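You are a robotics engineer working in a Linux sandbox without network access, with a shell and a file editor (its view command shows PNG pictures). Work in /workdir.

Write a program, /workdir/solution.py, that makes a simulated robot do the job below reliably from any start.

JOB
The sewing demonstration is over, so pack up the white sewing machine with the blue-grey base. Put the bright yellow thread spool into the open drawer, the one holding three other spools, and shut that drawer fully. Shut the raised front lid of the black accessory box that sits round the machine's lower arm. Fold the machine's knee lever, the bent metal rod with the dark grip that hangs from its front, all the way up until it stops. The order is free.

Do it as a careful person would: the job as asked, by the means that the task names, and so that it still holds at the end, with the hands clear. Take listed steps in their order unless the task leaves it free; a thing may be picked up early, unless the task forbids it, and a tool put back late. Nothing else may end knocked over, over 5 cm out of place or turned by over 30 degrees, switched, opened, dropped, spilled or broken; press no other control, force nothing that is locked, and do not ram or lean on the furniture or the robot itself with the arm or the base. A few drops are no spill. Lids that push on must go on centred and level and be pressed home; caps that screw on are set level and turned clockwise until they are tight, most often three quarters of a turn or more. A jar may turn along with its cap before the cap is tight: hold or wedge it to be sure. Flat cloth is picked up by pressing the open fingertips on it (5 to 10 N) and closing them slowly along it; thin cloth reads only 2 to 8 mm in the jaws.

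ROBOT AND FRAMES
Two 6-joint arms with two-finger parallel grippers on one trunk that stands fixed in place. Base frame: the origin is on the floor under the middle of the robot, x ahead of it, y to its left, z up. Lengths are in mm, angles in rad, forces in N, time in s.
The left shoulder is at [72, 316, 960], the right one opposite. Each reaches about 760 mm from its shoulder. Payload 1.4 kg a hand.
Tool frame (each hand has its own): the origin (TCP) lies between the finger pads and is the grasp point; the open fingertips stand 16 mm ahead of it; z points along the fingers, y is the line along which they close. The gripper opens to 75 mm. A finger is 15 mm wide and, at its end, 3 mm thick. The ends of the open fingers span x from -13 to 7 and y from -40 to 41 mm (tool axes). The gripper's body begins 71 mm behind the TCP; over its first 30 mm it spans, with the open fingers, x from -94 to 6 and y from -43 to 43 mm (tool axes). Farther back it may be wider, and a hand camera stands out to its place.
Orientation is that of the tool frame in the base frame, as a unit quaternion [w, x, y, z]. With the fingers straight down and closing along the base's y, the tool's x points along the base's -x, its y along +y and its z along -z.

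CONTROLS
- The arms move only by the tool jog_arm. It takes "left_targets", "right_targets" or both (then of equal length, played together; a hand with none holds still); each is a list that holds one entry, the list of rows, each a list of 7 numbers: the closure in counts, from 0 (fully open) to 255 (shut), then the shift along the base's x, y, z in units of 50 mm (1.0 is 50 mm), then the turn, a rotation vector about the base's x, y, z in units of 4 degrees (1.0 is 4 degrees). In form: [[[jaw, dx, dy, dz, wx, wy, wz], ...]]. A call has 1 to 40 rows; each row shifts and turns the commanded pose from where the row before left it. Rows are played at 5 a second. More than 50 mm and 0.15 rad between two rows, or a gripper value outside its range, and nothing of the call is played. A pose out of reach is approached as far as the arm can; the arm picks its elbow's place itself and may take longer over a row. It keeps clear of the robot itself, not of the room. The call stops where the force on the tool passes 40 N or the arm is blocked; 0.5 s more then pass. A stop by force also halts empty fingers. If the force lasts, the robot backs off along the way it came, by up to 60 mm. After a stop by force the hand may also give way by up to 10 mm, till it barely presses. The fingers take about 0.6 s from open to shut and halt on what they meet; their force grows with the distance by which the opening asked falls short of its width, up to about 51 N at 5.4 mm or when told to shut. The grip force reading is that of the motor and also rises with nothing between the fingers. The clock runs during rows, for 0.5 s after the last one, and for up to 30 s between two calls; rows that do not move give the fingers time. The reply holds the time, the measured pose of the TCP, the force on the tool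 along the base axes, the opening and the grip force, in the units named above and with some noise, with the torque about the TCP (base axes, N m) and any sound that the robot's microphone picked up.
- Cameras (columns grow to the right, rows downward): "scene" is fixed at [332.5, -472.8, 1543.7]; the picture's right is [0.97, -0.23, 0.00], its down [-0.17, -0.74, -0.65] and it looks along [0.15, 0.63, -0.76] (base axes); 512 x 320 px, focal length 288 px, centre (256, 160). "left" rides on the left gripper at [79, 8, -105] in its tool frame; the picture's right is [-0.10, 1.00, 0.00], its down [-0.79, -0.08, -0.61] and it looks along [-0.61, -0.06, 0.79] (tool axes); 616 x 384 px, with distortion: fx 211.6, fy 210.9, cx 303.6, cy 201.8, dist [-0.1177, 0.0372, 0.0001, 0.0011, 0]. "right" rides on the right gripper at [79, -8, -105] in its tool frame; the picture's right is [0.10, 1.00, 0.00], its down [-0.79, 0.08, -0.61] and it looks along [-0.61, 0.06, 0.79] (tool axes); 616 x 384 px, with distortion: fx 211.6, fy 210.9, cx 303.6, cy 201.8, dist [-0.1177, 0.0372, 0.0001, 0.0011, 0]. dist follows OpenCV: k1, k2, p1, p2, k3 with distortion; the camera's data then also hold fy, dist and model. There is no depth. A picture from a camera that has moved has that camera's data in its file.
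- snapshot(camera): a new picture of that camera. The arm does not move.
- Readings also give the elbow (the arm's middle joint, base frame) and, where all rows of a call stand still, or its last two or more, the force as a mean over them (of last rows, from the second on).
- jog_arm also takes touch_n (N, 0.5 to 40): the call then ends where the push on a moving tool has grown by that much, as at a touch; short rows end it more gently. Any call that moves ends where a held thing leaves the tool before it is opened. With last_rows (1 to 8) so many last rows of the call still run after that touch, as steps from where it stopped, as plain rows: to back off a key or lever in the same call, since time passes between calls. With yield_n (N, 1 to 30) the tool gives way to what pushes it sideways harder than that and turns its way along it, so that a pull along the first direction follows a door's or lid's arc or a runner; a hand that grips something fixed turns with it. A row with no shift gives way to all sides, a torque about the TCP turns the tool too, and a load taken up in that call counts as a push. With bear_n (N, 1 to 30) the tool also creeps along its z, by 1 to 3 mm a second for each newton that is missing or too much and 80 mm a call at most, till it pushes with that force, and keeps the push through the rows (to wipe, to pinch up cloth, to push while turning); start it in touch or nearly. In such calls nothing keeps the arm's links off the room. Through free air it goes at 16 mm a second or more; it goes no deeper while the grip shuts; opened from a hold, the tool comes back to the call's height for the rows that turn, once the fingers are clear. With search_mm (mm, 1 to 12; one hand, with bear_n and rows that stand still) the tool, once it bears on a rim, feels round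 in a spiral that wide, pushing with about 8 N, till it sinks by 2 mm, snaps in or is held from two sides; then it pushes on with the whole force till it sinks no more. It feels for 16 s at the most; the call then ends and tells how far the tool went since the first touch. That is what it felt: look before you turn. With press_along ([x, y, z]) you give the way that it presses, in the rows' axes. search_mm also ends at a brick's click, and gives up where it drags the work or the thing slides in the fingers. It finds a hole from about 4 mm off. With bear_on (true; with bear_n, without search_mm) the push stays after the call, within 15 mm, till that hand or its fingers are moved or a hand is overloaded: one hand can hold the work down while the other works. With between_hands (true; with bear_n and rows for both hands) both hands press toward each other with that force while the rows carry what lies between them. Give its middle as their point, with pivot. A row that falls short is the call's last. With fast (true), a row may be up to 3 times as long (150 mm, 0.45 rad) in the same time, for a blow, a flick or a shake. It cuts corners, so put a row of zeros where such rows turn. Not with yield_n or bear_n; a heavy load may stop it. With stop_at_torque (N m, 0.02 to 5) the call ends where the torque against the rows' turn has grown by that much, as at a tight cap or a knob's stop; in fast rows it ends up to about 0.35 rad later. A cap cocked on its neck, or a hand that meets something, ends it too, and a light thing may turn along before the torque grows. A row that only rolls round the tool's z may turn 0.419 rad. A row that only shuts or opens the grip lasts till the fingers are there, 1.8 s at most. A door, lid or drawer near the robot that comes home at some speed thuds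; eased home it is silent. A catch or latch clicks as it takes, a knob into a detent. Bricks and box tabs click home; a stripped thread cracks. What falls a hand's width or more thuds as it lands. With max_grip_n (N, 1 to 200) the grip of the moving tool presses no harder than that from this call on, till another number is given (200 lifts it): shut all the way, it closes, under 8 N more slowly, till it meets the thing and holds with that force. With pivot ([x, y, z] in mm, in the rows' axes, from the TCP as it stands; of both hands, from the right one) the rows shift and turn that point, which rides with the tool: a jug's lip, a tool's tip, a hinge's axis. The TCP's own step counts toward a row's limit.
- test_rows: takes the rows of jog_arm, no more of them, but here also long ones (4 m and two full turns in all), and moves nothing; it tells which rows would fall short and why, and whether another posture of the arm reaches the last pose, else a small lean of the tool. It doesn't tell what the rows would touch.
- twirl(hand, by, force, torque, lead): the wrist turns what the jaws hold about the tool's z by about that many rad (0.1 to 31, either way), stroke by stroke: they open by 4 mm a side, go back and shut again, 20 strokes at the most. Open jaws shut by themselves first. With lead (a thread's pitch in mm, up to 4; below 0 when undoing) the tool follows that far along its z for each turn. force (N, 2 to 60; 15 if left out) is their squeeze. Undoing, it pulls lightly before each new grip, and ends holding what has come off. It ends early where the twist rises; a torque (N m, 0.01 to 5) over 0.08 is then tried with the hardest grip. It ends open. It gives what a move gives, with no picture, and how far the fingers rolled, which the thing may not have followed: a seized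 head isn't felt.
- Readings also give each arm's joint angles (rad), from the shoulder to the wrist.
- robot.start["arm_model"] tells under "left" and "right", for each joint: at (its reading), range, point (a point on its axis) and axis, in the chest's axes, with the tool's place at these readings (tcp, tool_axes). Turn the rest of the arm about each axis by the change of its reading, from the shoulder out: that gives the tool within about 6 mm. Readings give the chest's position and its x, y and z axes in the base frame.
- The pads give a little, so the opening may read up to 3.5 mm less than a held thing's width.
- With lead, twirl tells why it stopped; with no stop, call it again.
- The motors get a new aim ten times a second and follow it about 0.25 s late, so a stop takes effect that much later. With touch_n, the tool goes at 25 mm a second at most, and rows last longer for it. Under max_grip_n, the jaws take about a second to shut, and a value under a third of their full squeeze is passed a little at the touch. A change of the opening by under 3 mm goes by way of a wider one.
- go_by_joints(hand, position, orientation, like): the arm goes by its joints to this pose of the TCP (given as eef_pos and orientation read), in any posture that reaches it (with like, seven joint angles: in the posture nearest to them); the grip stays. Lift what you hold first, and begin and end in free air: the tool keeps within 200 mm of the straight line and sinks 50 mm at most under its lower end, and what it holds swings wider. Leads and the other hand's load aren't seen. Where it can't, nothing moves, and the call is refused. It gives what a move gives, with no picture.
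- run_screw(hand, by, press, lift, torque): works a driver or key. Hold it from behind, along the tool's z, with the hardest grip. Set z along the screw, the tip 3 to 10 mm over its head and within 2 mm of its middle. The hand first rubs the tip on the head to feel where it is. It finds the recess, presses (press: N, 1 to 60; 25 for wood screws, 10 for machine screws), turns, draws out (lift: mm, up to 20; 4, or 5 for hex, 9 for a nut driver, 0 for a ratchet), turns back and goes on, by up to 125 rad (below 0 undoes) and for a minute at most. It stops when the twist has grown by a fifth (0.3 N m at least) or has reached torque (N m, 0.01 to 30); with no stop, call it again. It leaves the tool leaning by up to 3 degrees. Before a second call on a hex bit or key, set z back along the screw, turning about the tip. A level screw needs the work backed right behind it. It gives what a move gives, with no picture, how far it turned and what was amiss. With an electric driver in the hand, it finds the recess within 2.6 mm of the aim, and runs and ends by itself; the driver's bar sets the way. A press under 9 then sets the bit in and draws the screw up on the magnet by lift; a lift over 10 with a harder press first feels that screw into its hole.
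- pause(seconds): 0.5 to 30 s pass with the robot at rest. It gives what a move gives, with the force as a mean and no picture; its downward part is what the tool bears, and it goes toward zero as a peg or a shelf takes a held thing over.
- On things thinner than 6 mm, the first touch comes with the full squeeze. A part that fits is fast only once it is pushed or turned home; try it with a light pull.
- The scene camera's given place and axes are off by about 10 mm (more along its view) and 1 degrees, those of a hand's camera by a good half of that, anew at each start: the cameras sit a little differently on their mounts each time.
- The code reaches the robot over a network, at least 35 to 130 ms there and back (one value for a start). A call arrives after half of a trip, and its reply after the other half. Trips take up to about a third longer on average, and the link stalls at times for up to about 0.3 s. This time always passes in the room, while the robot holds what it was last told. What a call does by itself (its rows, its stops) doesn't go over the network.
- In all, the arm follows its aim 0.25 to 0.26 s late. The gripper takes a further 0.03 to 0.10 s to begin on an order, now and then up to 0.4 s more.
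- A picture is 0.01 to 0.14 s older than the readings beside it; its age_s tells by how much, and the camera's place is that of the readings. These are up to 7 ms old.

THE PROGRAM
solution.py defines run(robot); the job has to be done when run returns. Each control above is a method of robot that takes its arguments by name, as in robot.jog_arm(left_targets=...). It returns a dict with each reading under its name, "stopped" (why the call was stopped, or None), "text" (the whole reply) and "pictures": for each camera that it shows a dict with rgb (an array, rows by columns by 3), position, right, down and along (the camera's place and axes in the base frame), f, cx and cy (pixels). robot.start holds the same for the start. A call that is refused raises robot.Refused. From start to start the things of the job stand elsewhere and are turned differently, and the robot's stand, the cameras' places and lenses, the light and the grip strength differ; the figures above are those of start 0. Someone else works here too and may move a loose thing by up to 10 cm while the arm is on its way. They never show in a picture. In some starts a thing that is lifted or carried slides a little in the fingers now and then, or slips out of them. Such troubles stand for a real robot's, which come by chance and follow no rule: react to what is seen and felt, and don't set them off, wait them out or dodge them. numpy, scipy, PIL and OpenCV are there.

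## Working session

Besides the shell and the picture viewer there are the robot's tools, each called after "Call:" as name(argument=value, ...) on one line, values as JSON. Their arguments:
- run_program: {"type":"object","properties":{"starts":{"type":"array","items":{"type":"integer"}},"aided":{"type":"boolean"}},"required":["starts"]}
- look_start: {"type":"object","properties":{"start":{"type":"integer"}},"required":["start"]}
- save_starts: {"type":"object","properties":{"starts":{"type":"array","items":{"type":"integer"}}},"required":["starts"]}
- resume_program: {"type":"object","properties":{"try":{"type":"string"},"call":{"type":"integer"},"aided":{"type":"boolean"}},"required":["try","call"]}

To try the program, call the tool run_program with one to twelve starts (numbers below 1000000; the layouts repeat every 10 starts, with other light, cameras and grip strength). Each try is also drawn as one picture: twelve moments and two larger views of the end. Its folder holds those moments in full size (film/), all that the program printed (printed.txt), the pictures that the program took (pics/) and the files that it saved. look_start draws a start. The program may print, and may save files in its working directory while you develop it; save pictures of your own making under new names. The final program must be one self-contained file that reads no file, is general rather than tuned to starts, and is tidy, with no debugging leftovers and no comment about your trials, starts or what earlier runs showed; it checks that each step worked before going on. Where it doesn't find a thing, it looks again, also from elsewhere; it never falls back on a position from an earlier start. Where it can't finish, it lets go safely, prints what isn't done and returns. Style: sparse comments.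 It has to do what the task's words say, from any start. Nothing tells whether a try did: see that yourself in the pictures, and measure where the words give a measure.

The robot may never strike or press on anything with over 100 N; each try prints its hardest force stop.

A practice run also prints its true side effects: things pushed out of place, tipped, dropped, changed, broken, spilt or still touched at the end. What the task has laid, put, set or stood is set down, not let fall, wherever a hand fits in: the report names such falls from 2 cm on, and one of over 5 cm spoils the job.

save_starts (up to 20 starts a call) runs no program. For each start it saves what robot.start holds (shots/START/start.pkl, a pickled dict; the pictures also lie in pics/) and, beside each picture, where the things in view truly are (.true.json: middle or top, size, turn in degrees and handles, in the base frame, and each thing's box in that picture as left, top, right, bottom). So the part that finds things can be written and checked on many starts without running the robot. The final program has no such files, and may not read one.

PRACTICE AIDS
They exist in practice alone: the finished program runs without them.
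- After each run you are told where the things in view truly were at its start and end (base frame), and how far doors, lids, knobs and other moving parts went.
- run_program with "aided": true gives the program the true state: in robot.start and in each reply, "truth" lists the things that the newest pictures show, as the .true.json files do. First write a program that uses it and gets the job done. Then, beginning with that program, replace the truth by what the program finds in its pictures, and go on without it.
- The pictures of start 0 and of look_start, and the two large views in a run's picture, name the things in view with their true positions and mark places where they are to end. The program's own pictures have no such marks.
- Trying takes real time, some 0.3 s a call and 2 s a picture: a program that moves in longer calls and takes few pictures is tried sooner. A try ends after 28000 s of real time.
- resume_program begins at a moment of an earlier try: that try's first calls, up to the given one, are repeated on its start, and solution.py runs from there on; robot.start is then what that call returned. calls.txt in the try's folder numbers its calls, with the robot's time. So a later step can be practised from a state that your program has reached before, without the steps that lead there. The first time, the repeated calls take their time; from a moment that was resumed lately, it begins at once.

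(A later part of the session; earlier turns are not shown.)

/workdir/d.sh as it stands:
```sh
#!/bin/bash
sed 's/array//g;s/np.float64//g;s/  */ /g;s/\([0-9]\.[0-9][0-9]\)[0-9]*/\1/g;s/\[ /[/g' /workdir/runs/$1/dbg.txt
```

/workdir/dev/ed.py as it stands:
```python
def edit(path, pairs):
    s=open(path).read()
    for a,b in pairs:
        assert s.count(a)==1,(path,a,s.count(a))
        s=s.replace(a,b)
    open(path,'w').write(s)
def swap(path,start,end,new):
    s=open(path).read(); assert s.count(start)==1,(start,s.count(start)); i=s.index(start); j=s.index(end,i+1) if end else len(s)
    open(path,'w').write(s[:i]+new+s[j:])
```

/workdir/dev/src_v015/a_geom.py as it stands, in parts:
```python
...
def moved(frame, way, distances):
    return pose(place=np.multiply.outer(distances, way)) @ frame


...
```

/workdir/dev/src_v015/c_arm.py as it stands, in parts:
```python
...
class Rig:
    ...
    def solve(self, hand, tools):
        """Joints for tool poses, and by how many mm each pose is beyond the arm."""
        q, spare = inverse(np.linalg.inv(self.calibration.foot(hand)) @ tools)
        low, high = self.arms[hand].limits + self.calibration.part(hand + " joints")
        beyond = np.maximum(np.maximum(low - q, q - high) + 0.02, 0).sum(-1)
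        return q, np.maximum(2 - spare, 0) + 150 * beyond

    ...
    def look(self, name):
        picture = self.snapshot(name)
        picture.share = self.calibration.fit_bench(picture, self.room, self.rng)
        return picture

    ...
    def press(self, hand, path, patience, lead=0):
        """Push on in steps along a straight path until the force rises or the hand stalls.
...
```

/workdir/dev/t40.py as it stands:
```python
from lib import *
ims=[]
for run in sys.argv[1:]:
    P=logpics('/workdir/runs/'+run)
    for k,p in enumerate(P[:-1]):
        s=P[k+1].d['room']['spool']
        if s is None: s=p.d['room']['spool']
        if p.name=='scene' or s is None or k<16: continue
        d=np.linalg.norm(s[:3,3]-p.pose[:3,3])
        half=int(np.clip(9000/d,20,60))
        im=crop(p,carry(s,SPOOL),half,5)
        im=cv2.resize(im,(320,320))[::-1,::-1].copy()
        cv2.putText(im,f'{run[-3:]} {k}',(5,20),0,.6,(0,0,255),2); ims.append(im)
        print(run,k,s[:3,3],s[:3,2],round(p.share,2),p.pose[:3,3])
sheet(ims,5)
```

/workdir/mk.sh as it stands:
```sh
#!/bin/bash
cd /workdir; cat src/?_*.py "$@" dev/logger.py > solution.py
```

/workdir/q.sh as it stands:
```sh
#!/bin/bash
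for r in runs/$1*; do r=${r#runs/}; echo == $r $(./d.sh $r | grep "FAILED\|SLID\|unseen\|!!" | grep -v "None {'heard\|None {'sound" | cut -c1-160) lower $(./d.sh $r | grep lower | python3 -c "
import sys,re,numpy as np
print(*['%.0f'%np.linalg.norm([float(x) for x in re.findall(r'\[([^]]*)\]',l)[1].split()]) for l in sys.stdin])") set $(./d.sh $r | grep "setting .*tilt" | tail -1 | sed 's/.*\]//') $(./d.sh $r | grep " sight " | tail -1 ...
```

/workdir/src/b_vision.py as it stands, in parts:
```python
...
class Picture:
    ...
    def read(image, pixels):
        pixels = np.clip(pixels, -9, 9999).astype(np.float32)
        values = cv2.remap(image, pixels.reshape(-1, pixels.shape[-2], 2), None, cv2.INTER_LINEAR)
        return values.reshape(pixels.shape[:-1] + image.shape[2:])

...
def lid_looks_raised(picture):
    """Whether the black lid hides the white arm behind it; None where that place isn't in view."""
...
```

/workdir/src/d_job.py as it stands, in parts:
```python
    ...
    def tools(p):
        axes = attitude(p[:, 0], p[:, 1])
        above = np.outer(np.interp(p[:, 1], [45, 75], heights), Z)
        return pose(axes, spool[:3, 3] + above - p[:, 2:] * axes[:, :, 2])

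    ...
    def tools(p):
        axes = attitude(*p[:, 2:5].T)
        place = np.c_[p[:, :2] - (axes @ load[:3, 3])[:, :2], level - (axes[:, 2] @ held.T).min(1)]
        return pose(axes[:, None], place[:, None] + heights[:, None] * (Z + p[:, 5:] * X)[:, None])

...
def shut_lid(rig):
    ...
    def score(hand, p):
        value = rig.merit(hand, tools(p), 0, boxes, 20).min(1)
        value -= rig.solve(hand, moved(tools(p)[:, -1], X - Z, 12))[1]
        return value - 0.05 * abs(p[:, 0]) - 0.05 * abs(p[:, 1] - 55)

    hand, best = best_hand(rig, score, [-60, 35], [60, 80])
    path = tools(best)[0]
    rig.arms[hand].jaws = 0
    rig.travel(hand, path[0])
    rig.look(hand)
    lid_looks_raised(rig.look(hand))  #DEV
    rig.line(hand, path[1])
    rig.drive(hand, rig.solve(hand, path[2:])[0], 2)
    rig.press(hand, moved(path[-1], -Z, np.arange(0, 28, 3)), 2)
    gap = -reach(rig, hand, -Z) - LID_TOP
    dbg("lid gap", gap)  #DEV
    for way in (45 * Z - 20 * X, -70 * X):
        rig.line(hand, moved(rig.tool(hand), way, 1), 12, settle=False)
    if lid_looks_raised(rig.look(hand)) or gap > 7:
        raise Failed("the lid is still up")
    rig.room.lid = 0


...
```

Call:
run_program(starts=[310,311,312,313,315,319])

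```text
start 310: the program ran to its end; ended at 413 s after 218 calls; force stops 0; side effects: none; picture: runs/018_start310/film.png
truly, at the start (base frame, mm): thread spool middle [436.0, 347.0, 833.0], turned 179.0 degrees; notions drawer top [523.0, 213.0, 634.0], turned -45.0 degrees; notions drawer middle [520.0, 210.0, 665.0], slid to 150.0 (shut 0.0, open 270.0); accessory box front lid middle [548.0, 268.0, 875.0], turned to 100.0 degrees (shut 0.0, open 100.0); folding knee lever arm middle [688.0, 91.0, 851.0], turned to -0.0 degrees (shut 0.0, open 80.0); blind stitch box lid middle [162.0, 664.0, 917.0], turned -45.0 degrees; buttonhole kit box lid middle [138.0, 685.0, 864.0], turned -45.0 degrees; lamp holder middle [317.0, 659.0, 850.0], turned -45.0 degrees; safety glasses middle [389.0, 565.0, 818.0], turned -142.0 degrees; needle bar middle [284.0, 796.0, 942.0], slid to 0.1 (shut -2.0, open 27.0); wrench socket middle [452.0, 616.0, 824.0], turned -45.0 degrees; leather offcut middle [481.0, 431.0, 812.0], turned -45.0 degrees; wrench socket middle [464.0, 628.0, 824.0], turned -45.0 degrees; socket holder middle [467.0, 660.0, 812.0], turned -45.0 degrees; leather patch middle [483.0, 430.0, 809.0], turned -45.0 degrees; sealed foot pack middle [371.0, 820.0, 891.0], turned -45.0 degrees
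truly, at the end (base frame, mm): notions drawer middle [626.0, 316.0, 665.0], slid to -0.0 (shut 0.0, open 270.0); accessory box front lid middle [567.0, 287.0, 864.0], turned to 2.9 degrees (shut 0.0, open 100.0); folding knee lever arm middle [712.0, 116.0, 893.0], turned to 80.0 degrees (shut 0.0, open 80.0); thread take-up lever middle [546.0, 331.0, 1061.0], slid to 0.1 (shut -2.0, open 30.0); thread tension dial middle [550.0, 384.0, 1045.0], turned to 90.0 degrees (shut 0.0, open 180.0); clamp lamp shade middle [439.0, 486.0, 1264.0], turned to 0.0 degrees (shut -30.0, open 30.0); needle bar middle [582.0, 353.0, 953.0], slid to 0.1 (shut -2.0, open 28.0); leather offcut middle [481.0, 431.0, 812.0], turned -45.0 degrees; presser foot middle [589.0, 361.0, 918.0], slid to -0.0 (shut 0.0, open 12.0); leather patch middle [483.0, 430.0, 809.0], turned -45.0 degrees; safety glasses middle [389.0, 565.0, 818.0], turned -142.0 degrees; blind stitch box lid middle [162.0, 664.0, 917.0], turned -45.0 degrees; bobbin cover lid middle [617.0, 317.0, 889.0], turned to -0.0 degrees (shut 0.0, open 110.0); stitch width slider middle [646.0, 209.0, 1033.0], slid to 0.0 (shut 0.0, open 62.0); accessory box middle [607.0, 327.0, 842.0], turned -45.0 degrees; lamp holder middle [317.0, 659.0, 850.0], turned -45.0 degrees
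truly, parts that move: notions drawer slides from 0 (shut) to 270 (open) mm: 150 at the start, -0 to 262 on the way, -0 at the end; accessory box front lid turns from 0 (shut) to 100 (open) degrees: 100 at the start, 2.9 to 100 on the way, 2.9 at the end; folding knee lever arm turns from 0 (shut) to 80 (open) degrees: -0 at the start, -0 to 80 on the way, 80 at the end; needle bar slides from -2 (shut) to 27 (open) mm: 0.1 at the start, 0.1 to 0.1 on the way, 0.1 at the end; clamp lamp shade turns from -30 (shut) to 30 (open) degrees: 0 at the start, 0 to 0 on the way, 0 at the end; needle bar slides from -2 (shut) to 28 (open) mm: 0.1 at the start, 0.1 to 0.1 on the way, 0.1 at the end; presser foot slides from 0 (shut) to 12 (open) mm: -0 at the start, -0 to -0 on the way, -0 at the end; stitch width slider slides from 0 (shut) to 62 (open) mm: 0 at the start, 0 to 0 on the way, 0 at the end

start 311: the program ran to its end; ended at 453 s after 220 calls; force stops 0; side effects: none; picture: runs/018_start311/film.png
truly, at the start (base frame, mm): thread spool middle [743.0, 10.0, 833.0], turned 0.0 degrees; notions drawer top [720.0, -219.0, 634.0], turned -90.0 degrees; notions drawer middle [716.0, -219.0, 665.0], slid to 150.0 (shut 0.0, open 270.0); accessory box front lid middle [777.0, -199.0, 875.0], turned to 100.0 degrees (shut 0.0, open 100.0); folding knee lever arm middle [751.0, -422.0, 851.0], turned to -0.0 degrees (shut 0.0, open 80.0); knee lever middle [606.0, -422.0, 657.0], turned to -0.0 degrees (shut 0.0, open 12.0); blind stitch box middle [784.0, 355.0, 912.0], turned -90.0 degrees; button thread spool middle [710.0, -262.0, 656.0], turned -90.0 degrees; tape measure middle [670.0, -130.0, 667.0], turned -80.0 degrees; button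 thread spool middle [700.0, -210.0, 656.0], turned -90.0 degrees; blind stitch box lid middle [784.0, 355.0, 917.0], turned -90.0 degrees; buttonhole kit box lid middle [782.0, 387.0, 864.0], turned -90.0 degrees; buttonhole kit box middle [782.0, 387.0, 859.0], turned -90.0 degrees; button thread spool middle [720.0, -314.0, 656.0], turned -90.0 degrees
truly, at the end (base frame, mm): thread spool middle [887.0, -198.0, 659.0], turned 25.0 degrees; notions drawer top [870.0, -219.0, 634.0], turned -90.0 degrees; notions drawer middle [866.0, -219.0, 665.0], slid to -0.0 (shut 0.0, open 270.0); accessory box front lid middle [804.0, -198.0, 863.0], turned to -0.0 degrees (shut 0.0, open 100.0); folding knee lever arm middle [786.0, -421.0, 893.0], turned to 80.0 degrees (shut 0.0, open 80.0); knee lever middle [570.0, -421.0, 1001.0], turned to -0.0 degrees (shut 0.0, open 12.0)
truly, parts that move: notions drawer slides from 0 (shut) to 270 (open) mm: 150 at the start, -0 to 247.7 on the way, -0 at the end; accessory box front lid turns from 0 (shut) to 100 (open) degrees: 100 at the start, -0 to 100 on the way, -0 at the end; folding knee lever arm turns from 0 (shut) to 80 (open) degrees: -0 at the start, -0 to 80 on the way, 80 at the end; knee lever turns from 0 (shut) to 12 (open) degrees: -0 at the start, -0 to -0 on the way, -0 at the end; hand wheel turns from 0 (shut) to 360 (open) degrees: 0 at the start, 0 to 0 on the way, 0 at the end; bobbin cover lid turns from 0 (shut) to 110 (open) degrees: -0 at the start, -0 to -0 on the way, -0 at the end; thread tension dial turns from 0 (shut) to 180 (open) degrees: 90 at the start, 90 to 90 on the way, 90 at the end; presser foot slides from 0 (shut) to 12 (open) mm: -0 at the start, -0 to -0 on the way, -0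 at the end

start 312: the program ran to its end; ended at 502 s after 246 calls; force stops 0; side effects: none; picture: runs/018_start312/film.png
truly, at the start (base frame, mm): thread spool middle [699.0, 173.0, 833.0], turned 154.0 degrees; notions drawer top [670.0, 31.0, 634.0], turned -90.0 degrees; notions drawer middle [666.0, 31.0, 665.0], slid to 150.0 (shut 0.0, open 270.0); accessory box front lid middle [727.0, 51.0, 875.0], turned to 100.0 degrees (shut 0.0, open 100.0); folding knee lever arm middle [701.0, -172.0, 851.0], turned to -0.0 degrees (shut 0.0, open 80.0); knee lever middle [556.0, -172.0, 657.0], turned to -0.0 degrees (shut 0.0, open 12.0); leather strap middle [580.0, -565.0, 801.0], turned -86.0 degrees; repair ticket middle [734.0, -385.0, 801.0], its own corners [[682.0, -353.0, 800.0], [687.0, -423.0, 800.0], [787.0, -416.0, 800.0], [782.0, -346.0, 800.0]], 100% lying open; tape measure middle [620.0, 120.0, 667.0], turned -80.0 degrees; leather strap middle [575.0, -625.0, 801.0], turned -95.0 degrees; leather offcut middle [795.0, 215.0, 812.0], turned -90.0 degrees; pencil middle [570.0, 20.0, 638.0], turned -87.0 degrees; leather patch middle [796.0, 213.0, 809.0], turned -90.0 degrees; full bobbin middle [710.0, -578.0, 809.0], turned -90.0 degrees; leather tab middle [560.0, -685.0, 801.0], turned -83.0 degrees; button thread spool middle [670.0, -64.0, 656.0], turned -90.0 degrees
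truly, at the end (base frame, mm): notions drawer middle [816.0, 31.0, 665.0], slid to -0.0 (shut 0.0, open 270.0); accessory box front lid middle [753.0, 52.0, 863.0], turned to -0.0 degrees (shut 0.0, open 100.0); folding knee lever arm middle [733.0, -171.0, 893.0], turned to 80.0 degrees (shut 0.0, open 80.0); knee lever middle [517.0, -170.0, 1001.0], turned to -0.0 degrees (shut 0.0, open 12.0)
truly, parts that move: notions drawer slides from 0 (shut) to 270 (open) mm: 150 at the start, -0 to 254.1 on the way, -0 at the end; accessory box front lid turns from 0 (shut) to 100 (open) degrees: 100 at the start, -0 to 100 on the way, -0 at the end; folding knee lever arm turns from 0 (shut) to 80 (open) degrees: -0 at the start, -0 to 80 on the way, 80 at the end; knee lever turns from 0 (shut) to 12 (open) degrees: -0 at the start, -0 to -0 on the way, -0 at the end; hand wheel turns from 0 (shut) to 360 (open) degrees: 0 at the start, 0 to 0 on the way, 0 at the end; thread tension dial turns from 0 (shut) to 180 (open) degrees: 90 at the start, 90 to 90 on the way, 90 at the end; needle bar slides from -2 (shut) to 28 (open) mm: 0.1 at the start, 0.1 to 0.1 on the way, 0.1 at the end; presser foot slides from 0 (shut) to 12 (open) mm: -0 at the start, -0 to -0 on the way, -0 at the end

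start 313: the program ran to its end; ended at 465 s after 225 calls; force stops 0; side effects: none; picture: runs/018_start313/film.png
truly, at the start (base frame, mm): thread spool middle [489.0, 297.0, 833.0], turned -54.0 degrees; notions drawer top [593.0, 142.0, 634.0], turned -45.0 degrees; notions drawer middle [590.0, 139.0, 665.0], slid to 150.0 (shut 0.0, open 270.0); accessory box front lid middle [619.0, 197.0, 875.0], turned to 100.0 degrees (shut 0.0, open 100.0); folding knee lever arm middle [758.0, 20.0, 851.0], turned to -0.0 degrees (shut 0.0, open 80.0); blind stitch box lid middle [233.0, 593.0, 917.0], turned -45.0 degrees; buttonhole kit box lid middle [209.0, 614.0, 864.0], turned -45.0 degrees; lamp holder middle [387.0, 588.0, 850.0], turned -45.0 degrees; needle bar middle [355.0, 725.0, 942.0], slid to 0.1 (shut -2.0, open 27.0); safety glasses middle [460.0, 494.0, 818.0], turned -142.0 degrees; wrench socket middle [495.0, 574.0, 824.0], turned -45.0 degrees; divided tub middle [74.0, 781.0, 872.0], turned -45.0 degrees; wrench socket middle [509.0, 560.0, 824.0], turned -45.0 degrees; wrench socket middle [506.0, 586.0, 824.0], turned -45.0 degrees; sealed foot pack middle [441.0, 750.0, 891.0], turned -45.0 degrees; hemmer foot middle [259.0, 827.0, 875.0], turned -45.0 degrees
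truly, at the end (base frame, mm): notions drawer middle [696.0, 245.0, 665.0], slid to -0.0 (shut 0.0, open 270.0); accessory box front lid middle [638.0, 217.0, 863.0], turned to -0.0 degrees (shut 0.0, open 100.0); folding knee lever arm middle [783.0, 46.0, 893.0], turned to 80.0 degrees (shut 0.0, open 80.0); blind stitch box lid middle [233.0, 593.0, 917.0], turned -45.0 degrees; buttonhole kit box lid middle [209.0, 614.0, 864.0], turned -45.0 degrees; clamp lamp shade middle [510.0, 415.0, 1264.0], turned to 0.0 degrees (shut -30.0, open 30.0); lamp holder middle [387.0, 588.0, 850.0], turned -45.0 degrees; safety glasses middle [460.0, 494.0, 818.0], turned -142.0 degrees; thread tension dial middle [621.0, 314.0, 1045.0], turned to 90.0 degrees (shut 0.0, open 180.0); leather offcut middle [552.0, 361.0, 812.0], turned -45.0 degrees; thread take-up lever middle [617.0, 261.0, 1061.0], slid to 0.1 (shut -2.0, open 30.0); leather patch middle [554.0, 360.0, 809.0], turned -45.0 degrees; socket holder middle [538.0, 589.0, 812.0], turned -45.0 degrees; sealed foot pack middle [441.0, 750.0, 891.0], turned -45.0 degrees; needle bar middle [653.0, 283.0, 953.0], slid to 0.1 (shut -2.0, open 28.0)
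truly, parts that move: notions drawer slides from 0 (shut) to 270 (open) mm: 150 at the start, -0 to 262.5 on the way, -0 at the end; accessory box front lid turns from 0 (shut) to 100 (open) degrees: 100 at the start, -0 to 100 on the way, -0 at the end; folding knee lever arm turns from 0 (shut) to 80 (open) degrees: -0 at the start, -0 to 80 on the way, 80 at the end; needle bar slides from -2 (shut) to 27 (open) mm: 0.1 at the start, 0.1 to 0.1 on the way, 0.1 at the end; clamp lamp shade turns from -30 (shut) to 30 (open) degrees: 0 at the start, 0 to 0 on the way, 0 at the end; thread tension dial turns from 0 (shut) to 180 (open) degrees: 90 at the start, 90 to 90 on the way, 90 at the end; needle bar slides from -2 (shut) to 28 (open) mm: 0.1 at the start, 0.1 to 0.1 on the way, 0.1 at the end; stitch width slider slides from 0 (shut) to 62 (open) mm: 0 at the start, 0 to 0 on the way, 0 at the end

start 315: the program ran to its end; ended at 470 s after 233 calls; force stops 0; side effects: none; picture: runs/018_start315/film.png
truly, at the start (base frame, mm): thread spool middle [753.0, 12.0, 833.0], turned -90.0 degrees; notions drawer top [720.0, -219.0, 634.0], turned -90.0 degrees; notions drawer middle [716.0, -219.0, 665.0], slid to 150.0 (shut 0.0, open 270.0); accessory box front lid middle [777.0, -199.0, 875.0], turned to 100.0 degrees (shut 0.0, open 100.0); folding knee lever arm middle [751.0, -422.0, 851.0], turned to -0.0 degrees (shut 0.0, open 80.0); knee lever middle [606.0, -422.0, 657.0], turned to -0.0 degrees (shut 0.0, open 12.0); button thread spool middle [710.0, -262.0, 656.0], turned -90.0 degrees; tape measure middle [670.0, -130.0, 667.0], turned -80.0 degrees; button thread spool middle [700.0, -210.0, 656.0], turned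 -90.0 degrees; blind stitch box middle [784.0, 355.0, 912.0], turned -90.0 degrees; blind stitch box lid middle [784.0, 355.0, 917.0], turned -90.0 degrees; buttonhole kit box lid middle [782.0, 387.0, 864.0], turned -90.0 degrees; button thread spool middle [720.0, -314.0, 656.0], turned -90.0 degrees; buttonhole kit box middle [782.0, 387.0, 859.0], turned -90.0 degrees; stitch width slider middle [804.0, -309.0, 1033.0], slid to 0.0 (shut 0.0, open 62.0)
truly, at the end (base frame, mm): thread spool middle [923.0, -244.0, 659.0], turned -76.0 degrees; notions drawer middle [866.0, -219.0, 665.0], slid to -0.0 (shut 0.0, open 270.0); accessory box front lid middle [805.0, -199.0, 863.0], turned to -0.0 degrees (shut 0.0, open 100.0); folding knee lever arm middle [788.0, -422.0, 893.0], turned to 80.0 degrees (shut 0.0, open 80.0); knee lever middle [571.0, -423.0, 1001.0], turned to -0.0 degrees (shut 0.0, open 12.0)
truly, parts that move: notions drawer slides from 0 (shut) to 270 (open) mm: 150 at the start, -0 to 248.2 on the way, -0 at the end; accessory box front lid turns from 0 (shut) to 100 (open) degrees: 100 at the start, -0 to 100 on the way, -0 at the end; folding knee lever arm turns from 0 (shut) to 80 (open) degrees: -0 at the start, -0 to 80 on the way, 80 at the end; knee lever turns from 0 (shut) to 12 (open) degrees: -0 at the start, -0 to -0 on the way, -0 at the end; stitch width slider slides from 0 (shut) to 62 (open) mm: 0 at the start, 0 to 0 on the way, 0 at the end; stitch length lever turns from 0 (shut) to 56 (open) degrees: 0 at the start, 0 to 0.1 on the way, 0.1 at the end; needle bar slides from -2 (shut) to 28 (open) mm: 0.1 at the start, 0.1 to 0.1 on the way, 0.1 at the end; bobbin cover lid turns from 0 (shut) to 110 (open) degrees: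 -0 at the start, -0 to -0 on the way, -0 at the end

start 319: the program ran to its end; ended at 558 s after 263 calls; force stops 0; side effects: none; picture: runs/018_start319/film.png
truly, at the start (base frame, mm): thread spool middle [689.0, 122.0, 833.0], turned -103.0 degrees; notions drawer middle [666.0, 31.0, 665.0], slid to 150.0 (shut 0.0, open 270.0); accessory box front lid middle [727.0, 51.0, 875.0], turned to 100.0 degrees (shut 0.0, open 100.0); folding knee lever arm middle [701.0, -172.0, 851.0], turned to -0.0 degrees (shut 0.0, open 80.0); knee lever middle [556.0, -172.0, 657.0], turned to -0.0 degrees (shut 0.0, open 12.0); leather strap middle [580.0, -565.0, 801.0], turned -86.0 degrees; repair ticket middle [734.0, -385.0, 801.0], its own corners [[682.0, -353.0, 800.0], [687.0, -423.0, 800.0], [787.0, -416.0, 800.0], [782.0, -346.0, 800.0]], 100% lying open; tape measure middle [620.0, 120.0, 667.0], turned -80.0 degrees; leather strap middle [575.0, -625.0, 801.0], turned -95.0 degrees; leather offcut middle [795.0, 215.0, 812.0], turned -90.0 degrees; pencil middle [570.0, 20.0, 638.0], turned -87.0 degrees; leather patch middle [796.0, 213.0, 809.0], turned -90.0 degrees; full bobbin middle [754.0, 91.0, 835.0], turned -90.0 degrees; full bobbin middle [710.0, -578.0, 809.0], turned -90.0 degrees; leather tab middle [560.0, -685.0, 801.0], turned -83.0 degrees; button thread spool middle [670.0, -64.0, 656.0], turned -90.0 degrees
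truly, at the end (base frame, mm): notions drawer middle [816.0, 31.0, 665.0], slid to -0.0 (shut 0.0, open 270.0); accessory box front lid middle [753.0, 52.0, 863.0], turned to -0.0 degrees (shut 0.0, open 100.0); folding knee lever arm middle [734.0, -171.0, 893.0], turned to 80.0 degrees (shut 0.0, open 80.0); knee lever middle [517.0, -170.0, 1001.0], turned to -0.0 degrees (shut 0.0, open 12.0); leather strap middle [580.0, -565.0, 801.0], turned -86.0 degrees
truly, parts that move: notions drawer slides from 0 (shut) to 270 (open) mm: 150 at the start, -0 to 253.4 on the way, -0 at the end; accessory box front lid turns from 0 (shut) to 100 (open) degrees: 100 at the start, -0 to 100 on the way, -0 at the end; folding knee lever arm turns from 0 (shut) to 80 (open) degrees: -0 at the start, -0 to 80 on the way, 80 at the end; knee lever turns from 0 (shut) to 12 (open) degrees: -0 at the start, -0 to -0 on the way, -0 at the end; clutch knob turns from 0 (shut) to 60 (open) degrees: 0 at the start, 0 to 0 on the way, 0 at the end; hand wheel turns from 0 (shut) to 360 (open) degrees: 0 at the start, 0 to 0 on the way, 0 at the end; stitch length lever turns from 0 (shut) to 56 (open) degrees: 0 at the start, 0 to 0.1 on the way, 0.1 at the end; stitch width slider slides from 0 (shut) to 62 (open) mm: 0 at the start, 0 to 0 on the way, 0 at the end
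```

```bash
cd /workdir; ./q.sh 018; for r in runs/01[5-8]*; do r=${r#runs/}; echo $r $(./d.sh $r | sed -n '/STEP shutting the lid/,/STEP folding/p' | grep "press\|gap\|!!" | sed 's/^[0-9]* //;s/press //' | cut -c1-80); done
```

```text
== 018_start310 67 FAILED the spool is not in the fingers lower 0 1 1 1 2 1 0 5 set 13.99 tilt 0.00 sight [-86.4 73.4 658.6] [0. 0. 1.] -1.57
== 018_start311 80 FAILED the spool is not in the fingers lower 1 1 1 1 1 1 1 1 set 9.27 tilt 13.76 sight [-80.6 20.9 658.7] [0. 0. 1.] 7.29
== 018_start312 87 FAILED the spool is not in the fingers 112 hold unseen 27.21 32.5 115 hold unseen 145.85 32.5 lower 1 3 1 1 1 0 2 1 set -1.18 tilt 89.99 sight [-50.4 9.7 650.6] [-1. -0. 0.] -1.66
== 018_start313 70 FAILED the spool is not in the fingers 95 hold unseen 124.35 32.9 lower 1 1 3 1 1 1 2 2 set -2.43 tilt 89.95 sight [-49.4 -11.4 651.1] [-1. -0.1 0. ] -3.47
== 018_start315 89 FAILED the spool is not in the fingers lower 1 1 0 1 1 1 0 3 set 8.46 tilt 13.15 sight [-46.5 -24.7 662. ] [0. 0. 1.] -2.41
== 018_start319 80 FAILED the spool is not in the fingers 103 FAILED the spool has moved 130 hold unseen 27.36 32.4 133 hold unseen 165.40 32.4 lower 0 1 1 1 2 1 1 3 set -4.26 tilt 90.56 sight [-61.1 21.1 652.8] [-1. -0. -0.] -1.84
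015_start101 2.7/-0/12 3.8/0/14 !! 284.9 None {'heard': 'thud'} 6.4/-0/14 6.8/1/17 6.8/1/20 lid gap 1.41
015_start107 0.9/0/14 3.1/0/15 !! 273.8 None {'heard': 'thud'} 6.4/1/14 6.6/1/17 6.9/1/20 lid gap 1.46
015_start109 1.7/-1/11 !! 325.8 None {'heard': 'thud'} 3.0/-1/12 3.3/-0/15 lid gap 2.69
015_start200 2.0/1/9 3.1/1/11 !! 265.5 None {'heard': 'thud'} 5.4/1/12 5.8/2/14 6.1/3/17 lid gap 1.00
015_start203 1.9/0/12 4.6/1/12 6.6/1/13 !! 310.3 None {'heard': 'thud'} 8.4/2/15 8.3/2/18 lid gap 2.38
015_start205 2.7/0/11 !! 268.0 None {'heard': 'thud'} 4.3/1/12 4.7/1/15 lid gap 2.02
016_start300 1.4/1/8 3.4/2/9 !! 323.9 None {'heard': 'thud'} 3.7/2/12 4.0/2/15 lid gap 2.67
016_start302 2.7/0/11 3.2/0/13 5.4/1/14 !! 477.1 None {'heard': 'thud'} 6.3/1/16 6.4/1/19 lid gap 0.94
016_start304 -0.3/1/15 !! 390.7 None {'heard': 'thud'} 2.0/1/15 lid gap 2.60
016_start307 1.1/0/12 2.2/1/13 4.4/1/14 4.8/1/17 5.0/2/20 lid gap 1.47
017_start310 !! 291.5 None {'heard': 'thud'} 2.8/0/6 2.7/1/9 3.2/1/11 lid gap 2.03
017_start312
017_start313
017_start319
018_start310 1.4/-0/8 1.8/2/10 lid gap 4.55
018_start311 1.6/1/11 !! 362.9 None {'heard': 'thud'} 4.1/1/11 4.2/1/14 4.7/1/17 lid gap 0.94
018_start312 2.0/-1/12 2.4/-1/14 5.6/-1/14 !! 394.9 None {'heard': 'thud'} 6.6/0/16 6.9/1/19 lid gap 0.01
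018_start313 1.0/1/12 2.9/2/13 !! 374.3 None {'heard': 'thud'} 6.3/2/13 6.6/3/16 7.1/3/18 lid gap 2.28
018_start315 3.0/1/13 5.1/1/14 !! 379.6 None {'heard': 'thud'} 7.1/1/15 7.6/2/17 7.5/1/20 lid gap 2.16
018_start319 !! 444.9 None {'heard': 'thud'} 3.1/0/9 3.2/0/12 3.6/1/15 lid gap 3.36
```

```bash
cd /workdir; for r in runs/01[5-8]*; do r=${r#runs/}; echo $r $(./d.sh $r | sed -n '/STEP shutting the drawer/,/STEP shutting the lid/p' | grep "press\|gap\|!!" | sed 's/^[0-9]* //;s/press //' | tail -12| cut -c1-80); done;  for r in runs/018*; do r=${r#runs/}; echo $r $(./d.sh $r | sed -n '/STEP folding/,$p' | grep "press\|angle\|!!" | sed 's/^[0-9]* //;s/press //' | cut -c1-80); ./d.sh $r | sed -n '/STEP shutting the lid/,/STEP folding/p' | grep " hand " | cut -c1-200; done; ./d.sh 018_start319 | sed -n '/INJECT lay/,/STEP shutting/p' | grep -v ' look \|lower\|setting' | cut -c1-130
```

```text
015_start101 2.1/0/4 2.4/0/4 3.4/-1/4 5.0/2/4 5.9/2/4 7.1/-1/4 8.4/1/3 9.2/1/3 9.7/5/4 9.7/5/5 10.0/11/6 drawer gap 0.11
015_start107 7.9/1/7 9.8/-2/6 10.1/-2/6 10.4/1/7 !! 223.6 None {'heard': 'thud'} 11.7/-0/7 11.8/-0/8 12.4/6/8 12.5/9/9 12.5/8/10 12.5/10/11 drawer gap 1.46
015_start109 5.8/3/6 7.6/2/5 8.1/5/6 !! 270.0 None {'heard': 'thud'} 9.3/1/6 10.1/4/6 10.3/6/7 10.4/8/8 10.4/8/9 10.5/7/9 10.6/11/10 drawer gap -0.35
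015_start200 20.0/1/13 20.1/2/14 20.2/4/15 20.3/3/15 20.4/4/16 20.4/4/17 20.5/5/18 20.5/4/19 20.6/5/20 20.8/6/21 20.9/6/22 drawer gap -4.95
015_start203 23.0/2/14 23.1/2/15 23.1/3/16 23.3/4/16 23.3/4/17 23.4/4/18 23.5/4/19 23.6/4/20 24.0/5/21 24.2/6/22 24.2/6/23 drawer gap -6.22
015_start205 5.4/1/5 6.8/0/4 7.4/0/5 8.0/1/5 9.4/1/5 !! 221.3 None {'heard': 'thud'} 10.4/0/5 11.2/2/5 11.2/4/6 11.3/8/7 11.4/11/8 drawer gap 0.57
016_start300 19.3/1/12 19.4/0/13 19.5/2/14 19.7/2/15 19.7/3/16 19.8/3/17 19.9/3/18 20.0/4/19 20.1/4/19 20.2/4/20 20.5/5/21 drawer gap -5.07
016_start302 7.7/0/7 8.6/0/7 9.6/-1/7 !! 422.5 None {'heard': 'thud'} 11.2/0/6 11.3/3/7 11.4/3/8 11.5/7/9 11.5/6/10 11.5/5/11 11.6/10/12 drawer gap 0.33
016_start304 5.2/1/6 5.5/-0/7 6.8/-1/7 7.6/0/7 9.7/0/6 9.8/-1/7 10.8/3/7 10.9/4/8 10.9/5/9 11.0/8/10 11.0/11/11 drawer gap 2.09
016_start307 5.8/1/6 7.4/1/6 8.7/-2/5 8.9/0/6 10.3/-1/6 !! 288.0 None {'heard': 'thud'} 11.7/2/5 11.8/-0/6 12.6/1/6 12.7/6/7 12.8/10/8 drawer gap 0.64
017_start310 19.1/0/12 19.2/2/12 19.2/1/13 19.2/1/14 19.4/3/15 19.4/3/16 19.6/4/17 19.7/4/18 19.7/5/19 19.9/6/20 19.8/6/21 drawer gap -4.59
017_start312
017_start313
017_start319
018_start310 19.9/2/13 19.9/2/14 20.1/3/15 20.1/3/16 20.2/4/17 20.2/4/18 20.2/5/19 20.4/4/20 20.6/6/21 20.7/7/22 20.7/6/23 drawer gap -4.95
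018_start311 4.3/1/7 5.8/2/7 7.2/2/6 7.4/1/7 8.7/0/7 10.1/0/6 10.6/2/7 12.0/3/6 12.1/3/7 12.2/6/8 12.3/11/9 drawer gap 0.66
018_start312 12.6/-1/9 13.3/-1/9 13.4/4/10 13.5/6/11 13.6/6/12 13.5/6/13 13.5/6/14 13.6/6/15 13.7/8/16 13.8/8/17 13.9/10/18 drawer gap 1.16
018_start313 19.7/1/12 19.9/3/13 19.9/3/14 20.0/3/15 20.2/4/16 20.2/4/17 20.4/4/18 20.4/5/19 20.4/5/20 20.4/6/21 20.6/6/21 drawer gap -5.18
018_start315 5.5/1/7 6.7/1/6 7.9/-1/6 9.2/2/6 10.1/2/6 11.1/1/6 11.5/2/6 12.2/3/7 12.3/2/8 12.4/8/9 12.5/16/9 drawer gap 0.65
018_start319 10.4/1/5 11.3/2/5 11.4/5/6 11.6/4/7 11.5/6/8 11.7/7/9 11.8/6/10 11.6/8/11 11.7/8/12 11.9/9/13 11.9/8/14 drawer gap -0.13
018_start310 lever angle 0.75 0.27 0.06 3.1/1/22 6.2/1/23 7.9/1/25 11.3/1/26 14.6/1/26 15.3/2/30 15.3/2/34 15.8/3/37 lever angle 80.0 0.24 0.10
178 hand left {'left': (([-0. , 57.4]), (19.88)), 'right': (([2.9, 80. ]), (-27.69))}
018_start311 lever angle 0.25 0.40 0.11 2.9/-3/4 5.0/2/6 6.3/3/9 6.6/5/13 6.9/4/16 lever angle 80.0 0.37 0.10
174 hand right {'left': (([-34.7, 80. ]), (-562.24)), 'right': (([-0. , 75.1]), (18.99))}
018_start312 lever angle 0.75 0.35 0.12 0.1/1/12 0.5/-0/16 0.8/3/19 lever angle 80.5 0.27 0.11
188 hand left {'left': (([-12.5, 76.2]), (11.74)), 'right': (([19.9, 80. ]), (-42.89))}
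018_start313 lever angle 0.5 0.25 0.07 1.8/-1/15 5.9/0/15 9.1/1/16 11.4/1/17 14.1/1/18 16.0/1/21 16.7/2/24 17.0/2/28 lever angle 80.0 0.24 0.10
178 hand left {'left': (([-0.1, 57.4]), (19.87)), 'right': (([-3.8, 80. ]), (-37.04))}
018_start315 lever angle 0.5 0.43 0.10 1.3/2/3 1.6/4/7 1.9/4/10 2.1/6/14 2.3/7/18 lever angle 80.25 0.35 0.09
188 hand right {'left': (([-34.7, 80. ]), (-562.01)), 'right': (([-0. , 72.7]), (19.11))}
018_start319 lever angle 0.5 0.36 0.12 3.4/3/7 3.8/4/11 4.2/4/14 4.5/5/18 lever angle 80.0 0.34 0.11
208 hand left {'left': (([-0. , 76.4]), (18.92)), 'right': (([15.9, 77.6]), (1.35))}
66 INJECT lay 42.37 90.37 0.0 [12.]
80 FAILED the spool is not in the fingers
90 found [21.3 124.2 832.5] [0. 0. 1.] 21.03
90 grasp left [-12.8 41.6 0. ] 11.67
90 grasp right [40.6 92.8 5.2] -55.64
90 grasp left [-12.8 41.5 0. ] 11.67
93 sight [25.2 124.3 833.3] [0. 0. 1.] -4.48
99 sight [24.5 124.2 830.6] [0. 0. 1.] 11.15
103 sight [30.1 122. 825.1] [-1. 0.3 -0.1] 22.88
103 FAILED the spool has moved
107 grasp left [-15.9 46.5 0. ] 6.38
107 grasp right [37.9 87.7 6. ] -62.82
107 grasp left [-15.9 46.4 0. ] 6.38
130 hold unseen 27.36 32.4
133 hold unseen 165.40 32.4
173 left at [-58.4 17.8 652.8]
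176 sight [-61.1 21.1 652.8] [-1. -0. -0.] -1.84
176 STEP shutting the drawer
```

```bash
cd /workdir/dev; sed -i 's/ or k<16/ or k<14/' t40.py; python3 t40.py 018_start319
```

```text
018_start319 16 [ 21.3 124.2 832.5] [0. 0. 1.] 0.91 [-177.9  161.3 1000.8]
018_start319 17 [ 25.2 124.3 833.3] [0. 0. 1.] 0.89 [-144.6  178.4  918.6]
018_start319 18 [ 24.5 124.2 830.6] [0. 0. 1.] 0.89 [-119.7  172.2  897.8]
018_start319 19 [ 30.1 122.  825.1] [-1.   0.3 -0.1] 0.9 [-96.3 166.6 867.4]
018_start319 20 [ 30.1 122.  825.1] [-1.   0.3 -0.1] 0.91 [-137.3  185.   895.6]
018_start319 21 [ 30.1 122.  825.1] [-1.   0.3 -0.1] 0.9 [-116.   177.3  867.7]
018_start319 22 [ 30.1 122.  825.1] [-1.   0.3 -0.1] 0.78 [-91.6 171.7 846.5]
018_start319 24 [-58.4  17.8 652.8] [-1. -0. -0.] 0.78 [-182.9   29.   875.3]
018_start319 25 [-61.1  21.1 652.8] [-1. -0. -0.] 0.97 [-261.7   26.7  956.6]
018_start319 26 [-61.1  21.1 652.8] [-1. -0. -0.] 0.75 [-435.1    7.1  659.4]
```

View /workdir/v/a.png

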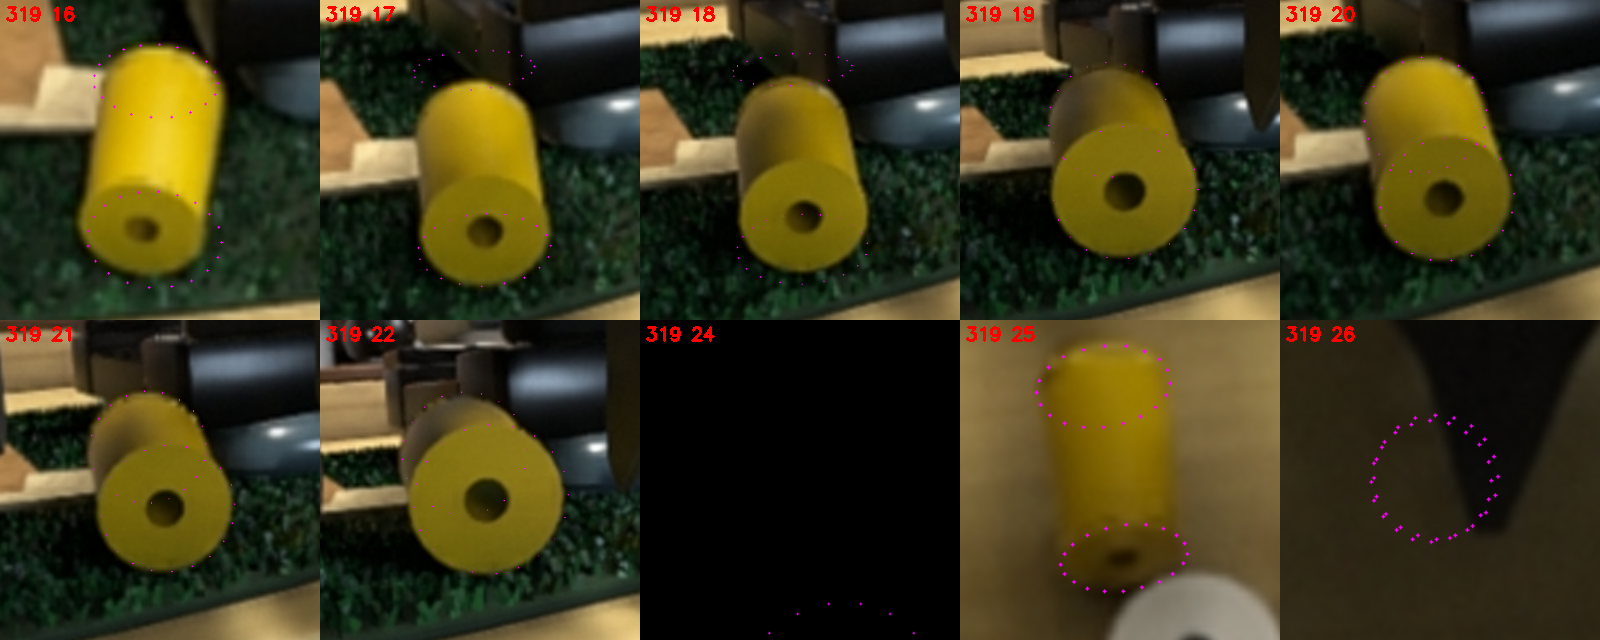

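```bash
cd /workdir/dev; python3 - <<'EOF'
exec(open('ed.py').read())
edit('../src/d_job.py',[
('''    rig.press(hand, moved(path[-1], -Z, np.arange(0, 28, 3)), 2)
''','''    stalled = rig.press(hand, moved(path[-1], -Z, np.arange(0, 44, 2)), 5, 23)
'''),
('''    if lid_looks_raised(rig.look(hand)) or gap > 7:
''','''    if lid_looks_raised(rig.look(hand)) or gap > 7 or not stalled:
'''),
('''        value -= rig.solve(hand, moved(tools(p)[:, -1], X - Z, 12))[1]
''','''        value -= rig.solve(hand, moved(tools(p)[:, -1], X - 4 * Z, 8))[1]
'''),
])
EOF
cd ..; ./mk.sh; cat src/?_*.py | grep -v '#DEV' > /tmp/final.py; python3 - <<'EOF'
import re,ast
s=open('/tmp/final.py').read(); t=ast.parse(s)
names=set()
for n in ast.walk(t):
    if isinstance(n,(ast.FunctionDef,ast.ClassDef)): names.add(n.name)
    if isinstance(n,ast.Name) and isinstance(n.ctx,ast.Store): names.add(n.id)
    if isinstance(n,ast.Attribute) and isinstance(n.ctx,ast.Store): names.add(n.attr)
    if isinstance(n,ast.arg): names.add(n.arg)
print([n for n in names if len(re.findall(r'\b'+n+r'\b',s))<2])
print(max(map(len,s.splitlines())), len(s.splitlines()))
EOF
python3 -m pyflakes /tmp/final.py
```

```text
['run']
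112 1576
python3.13: No module named pyflakes
```

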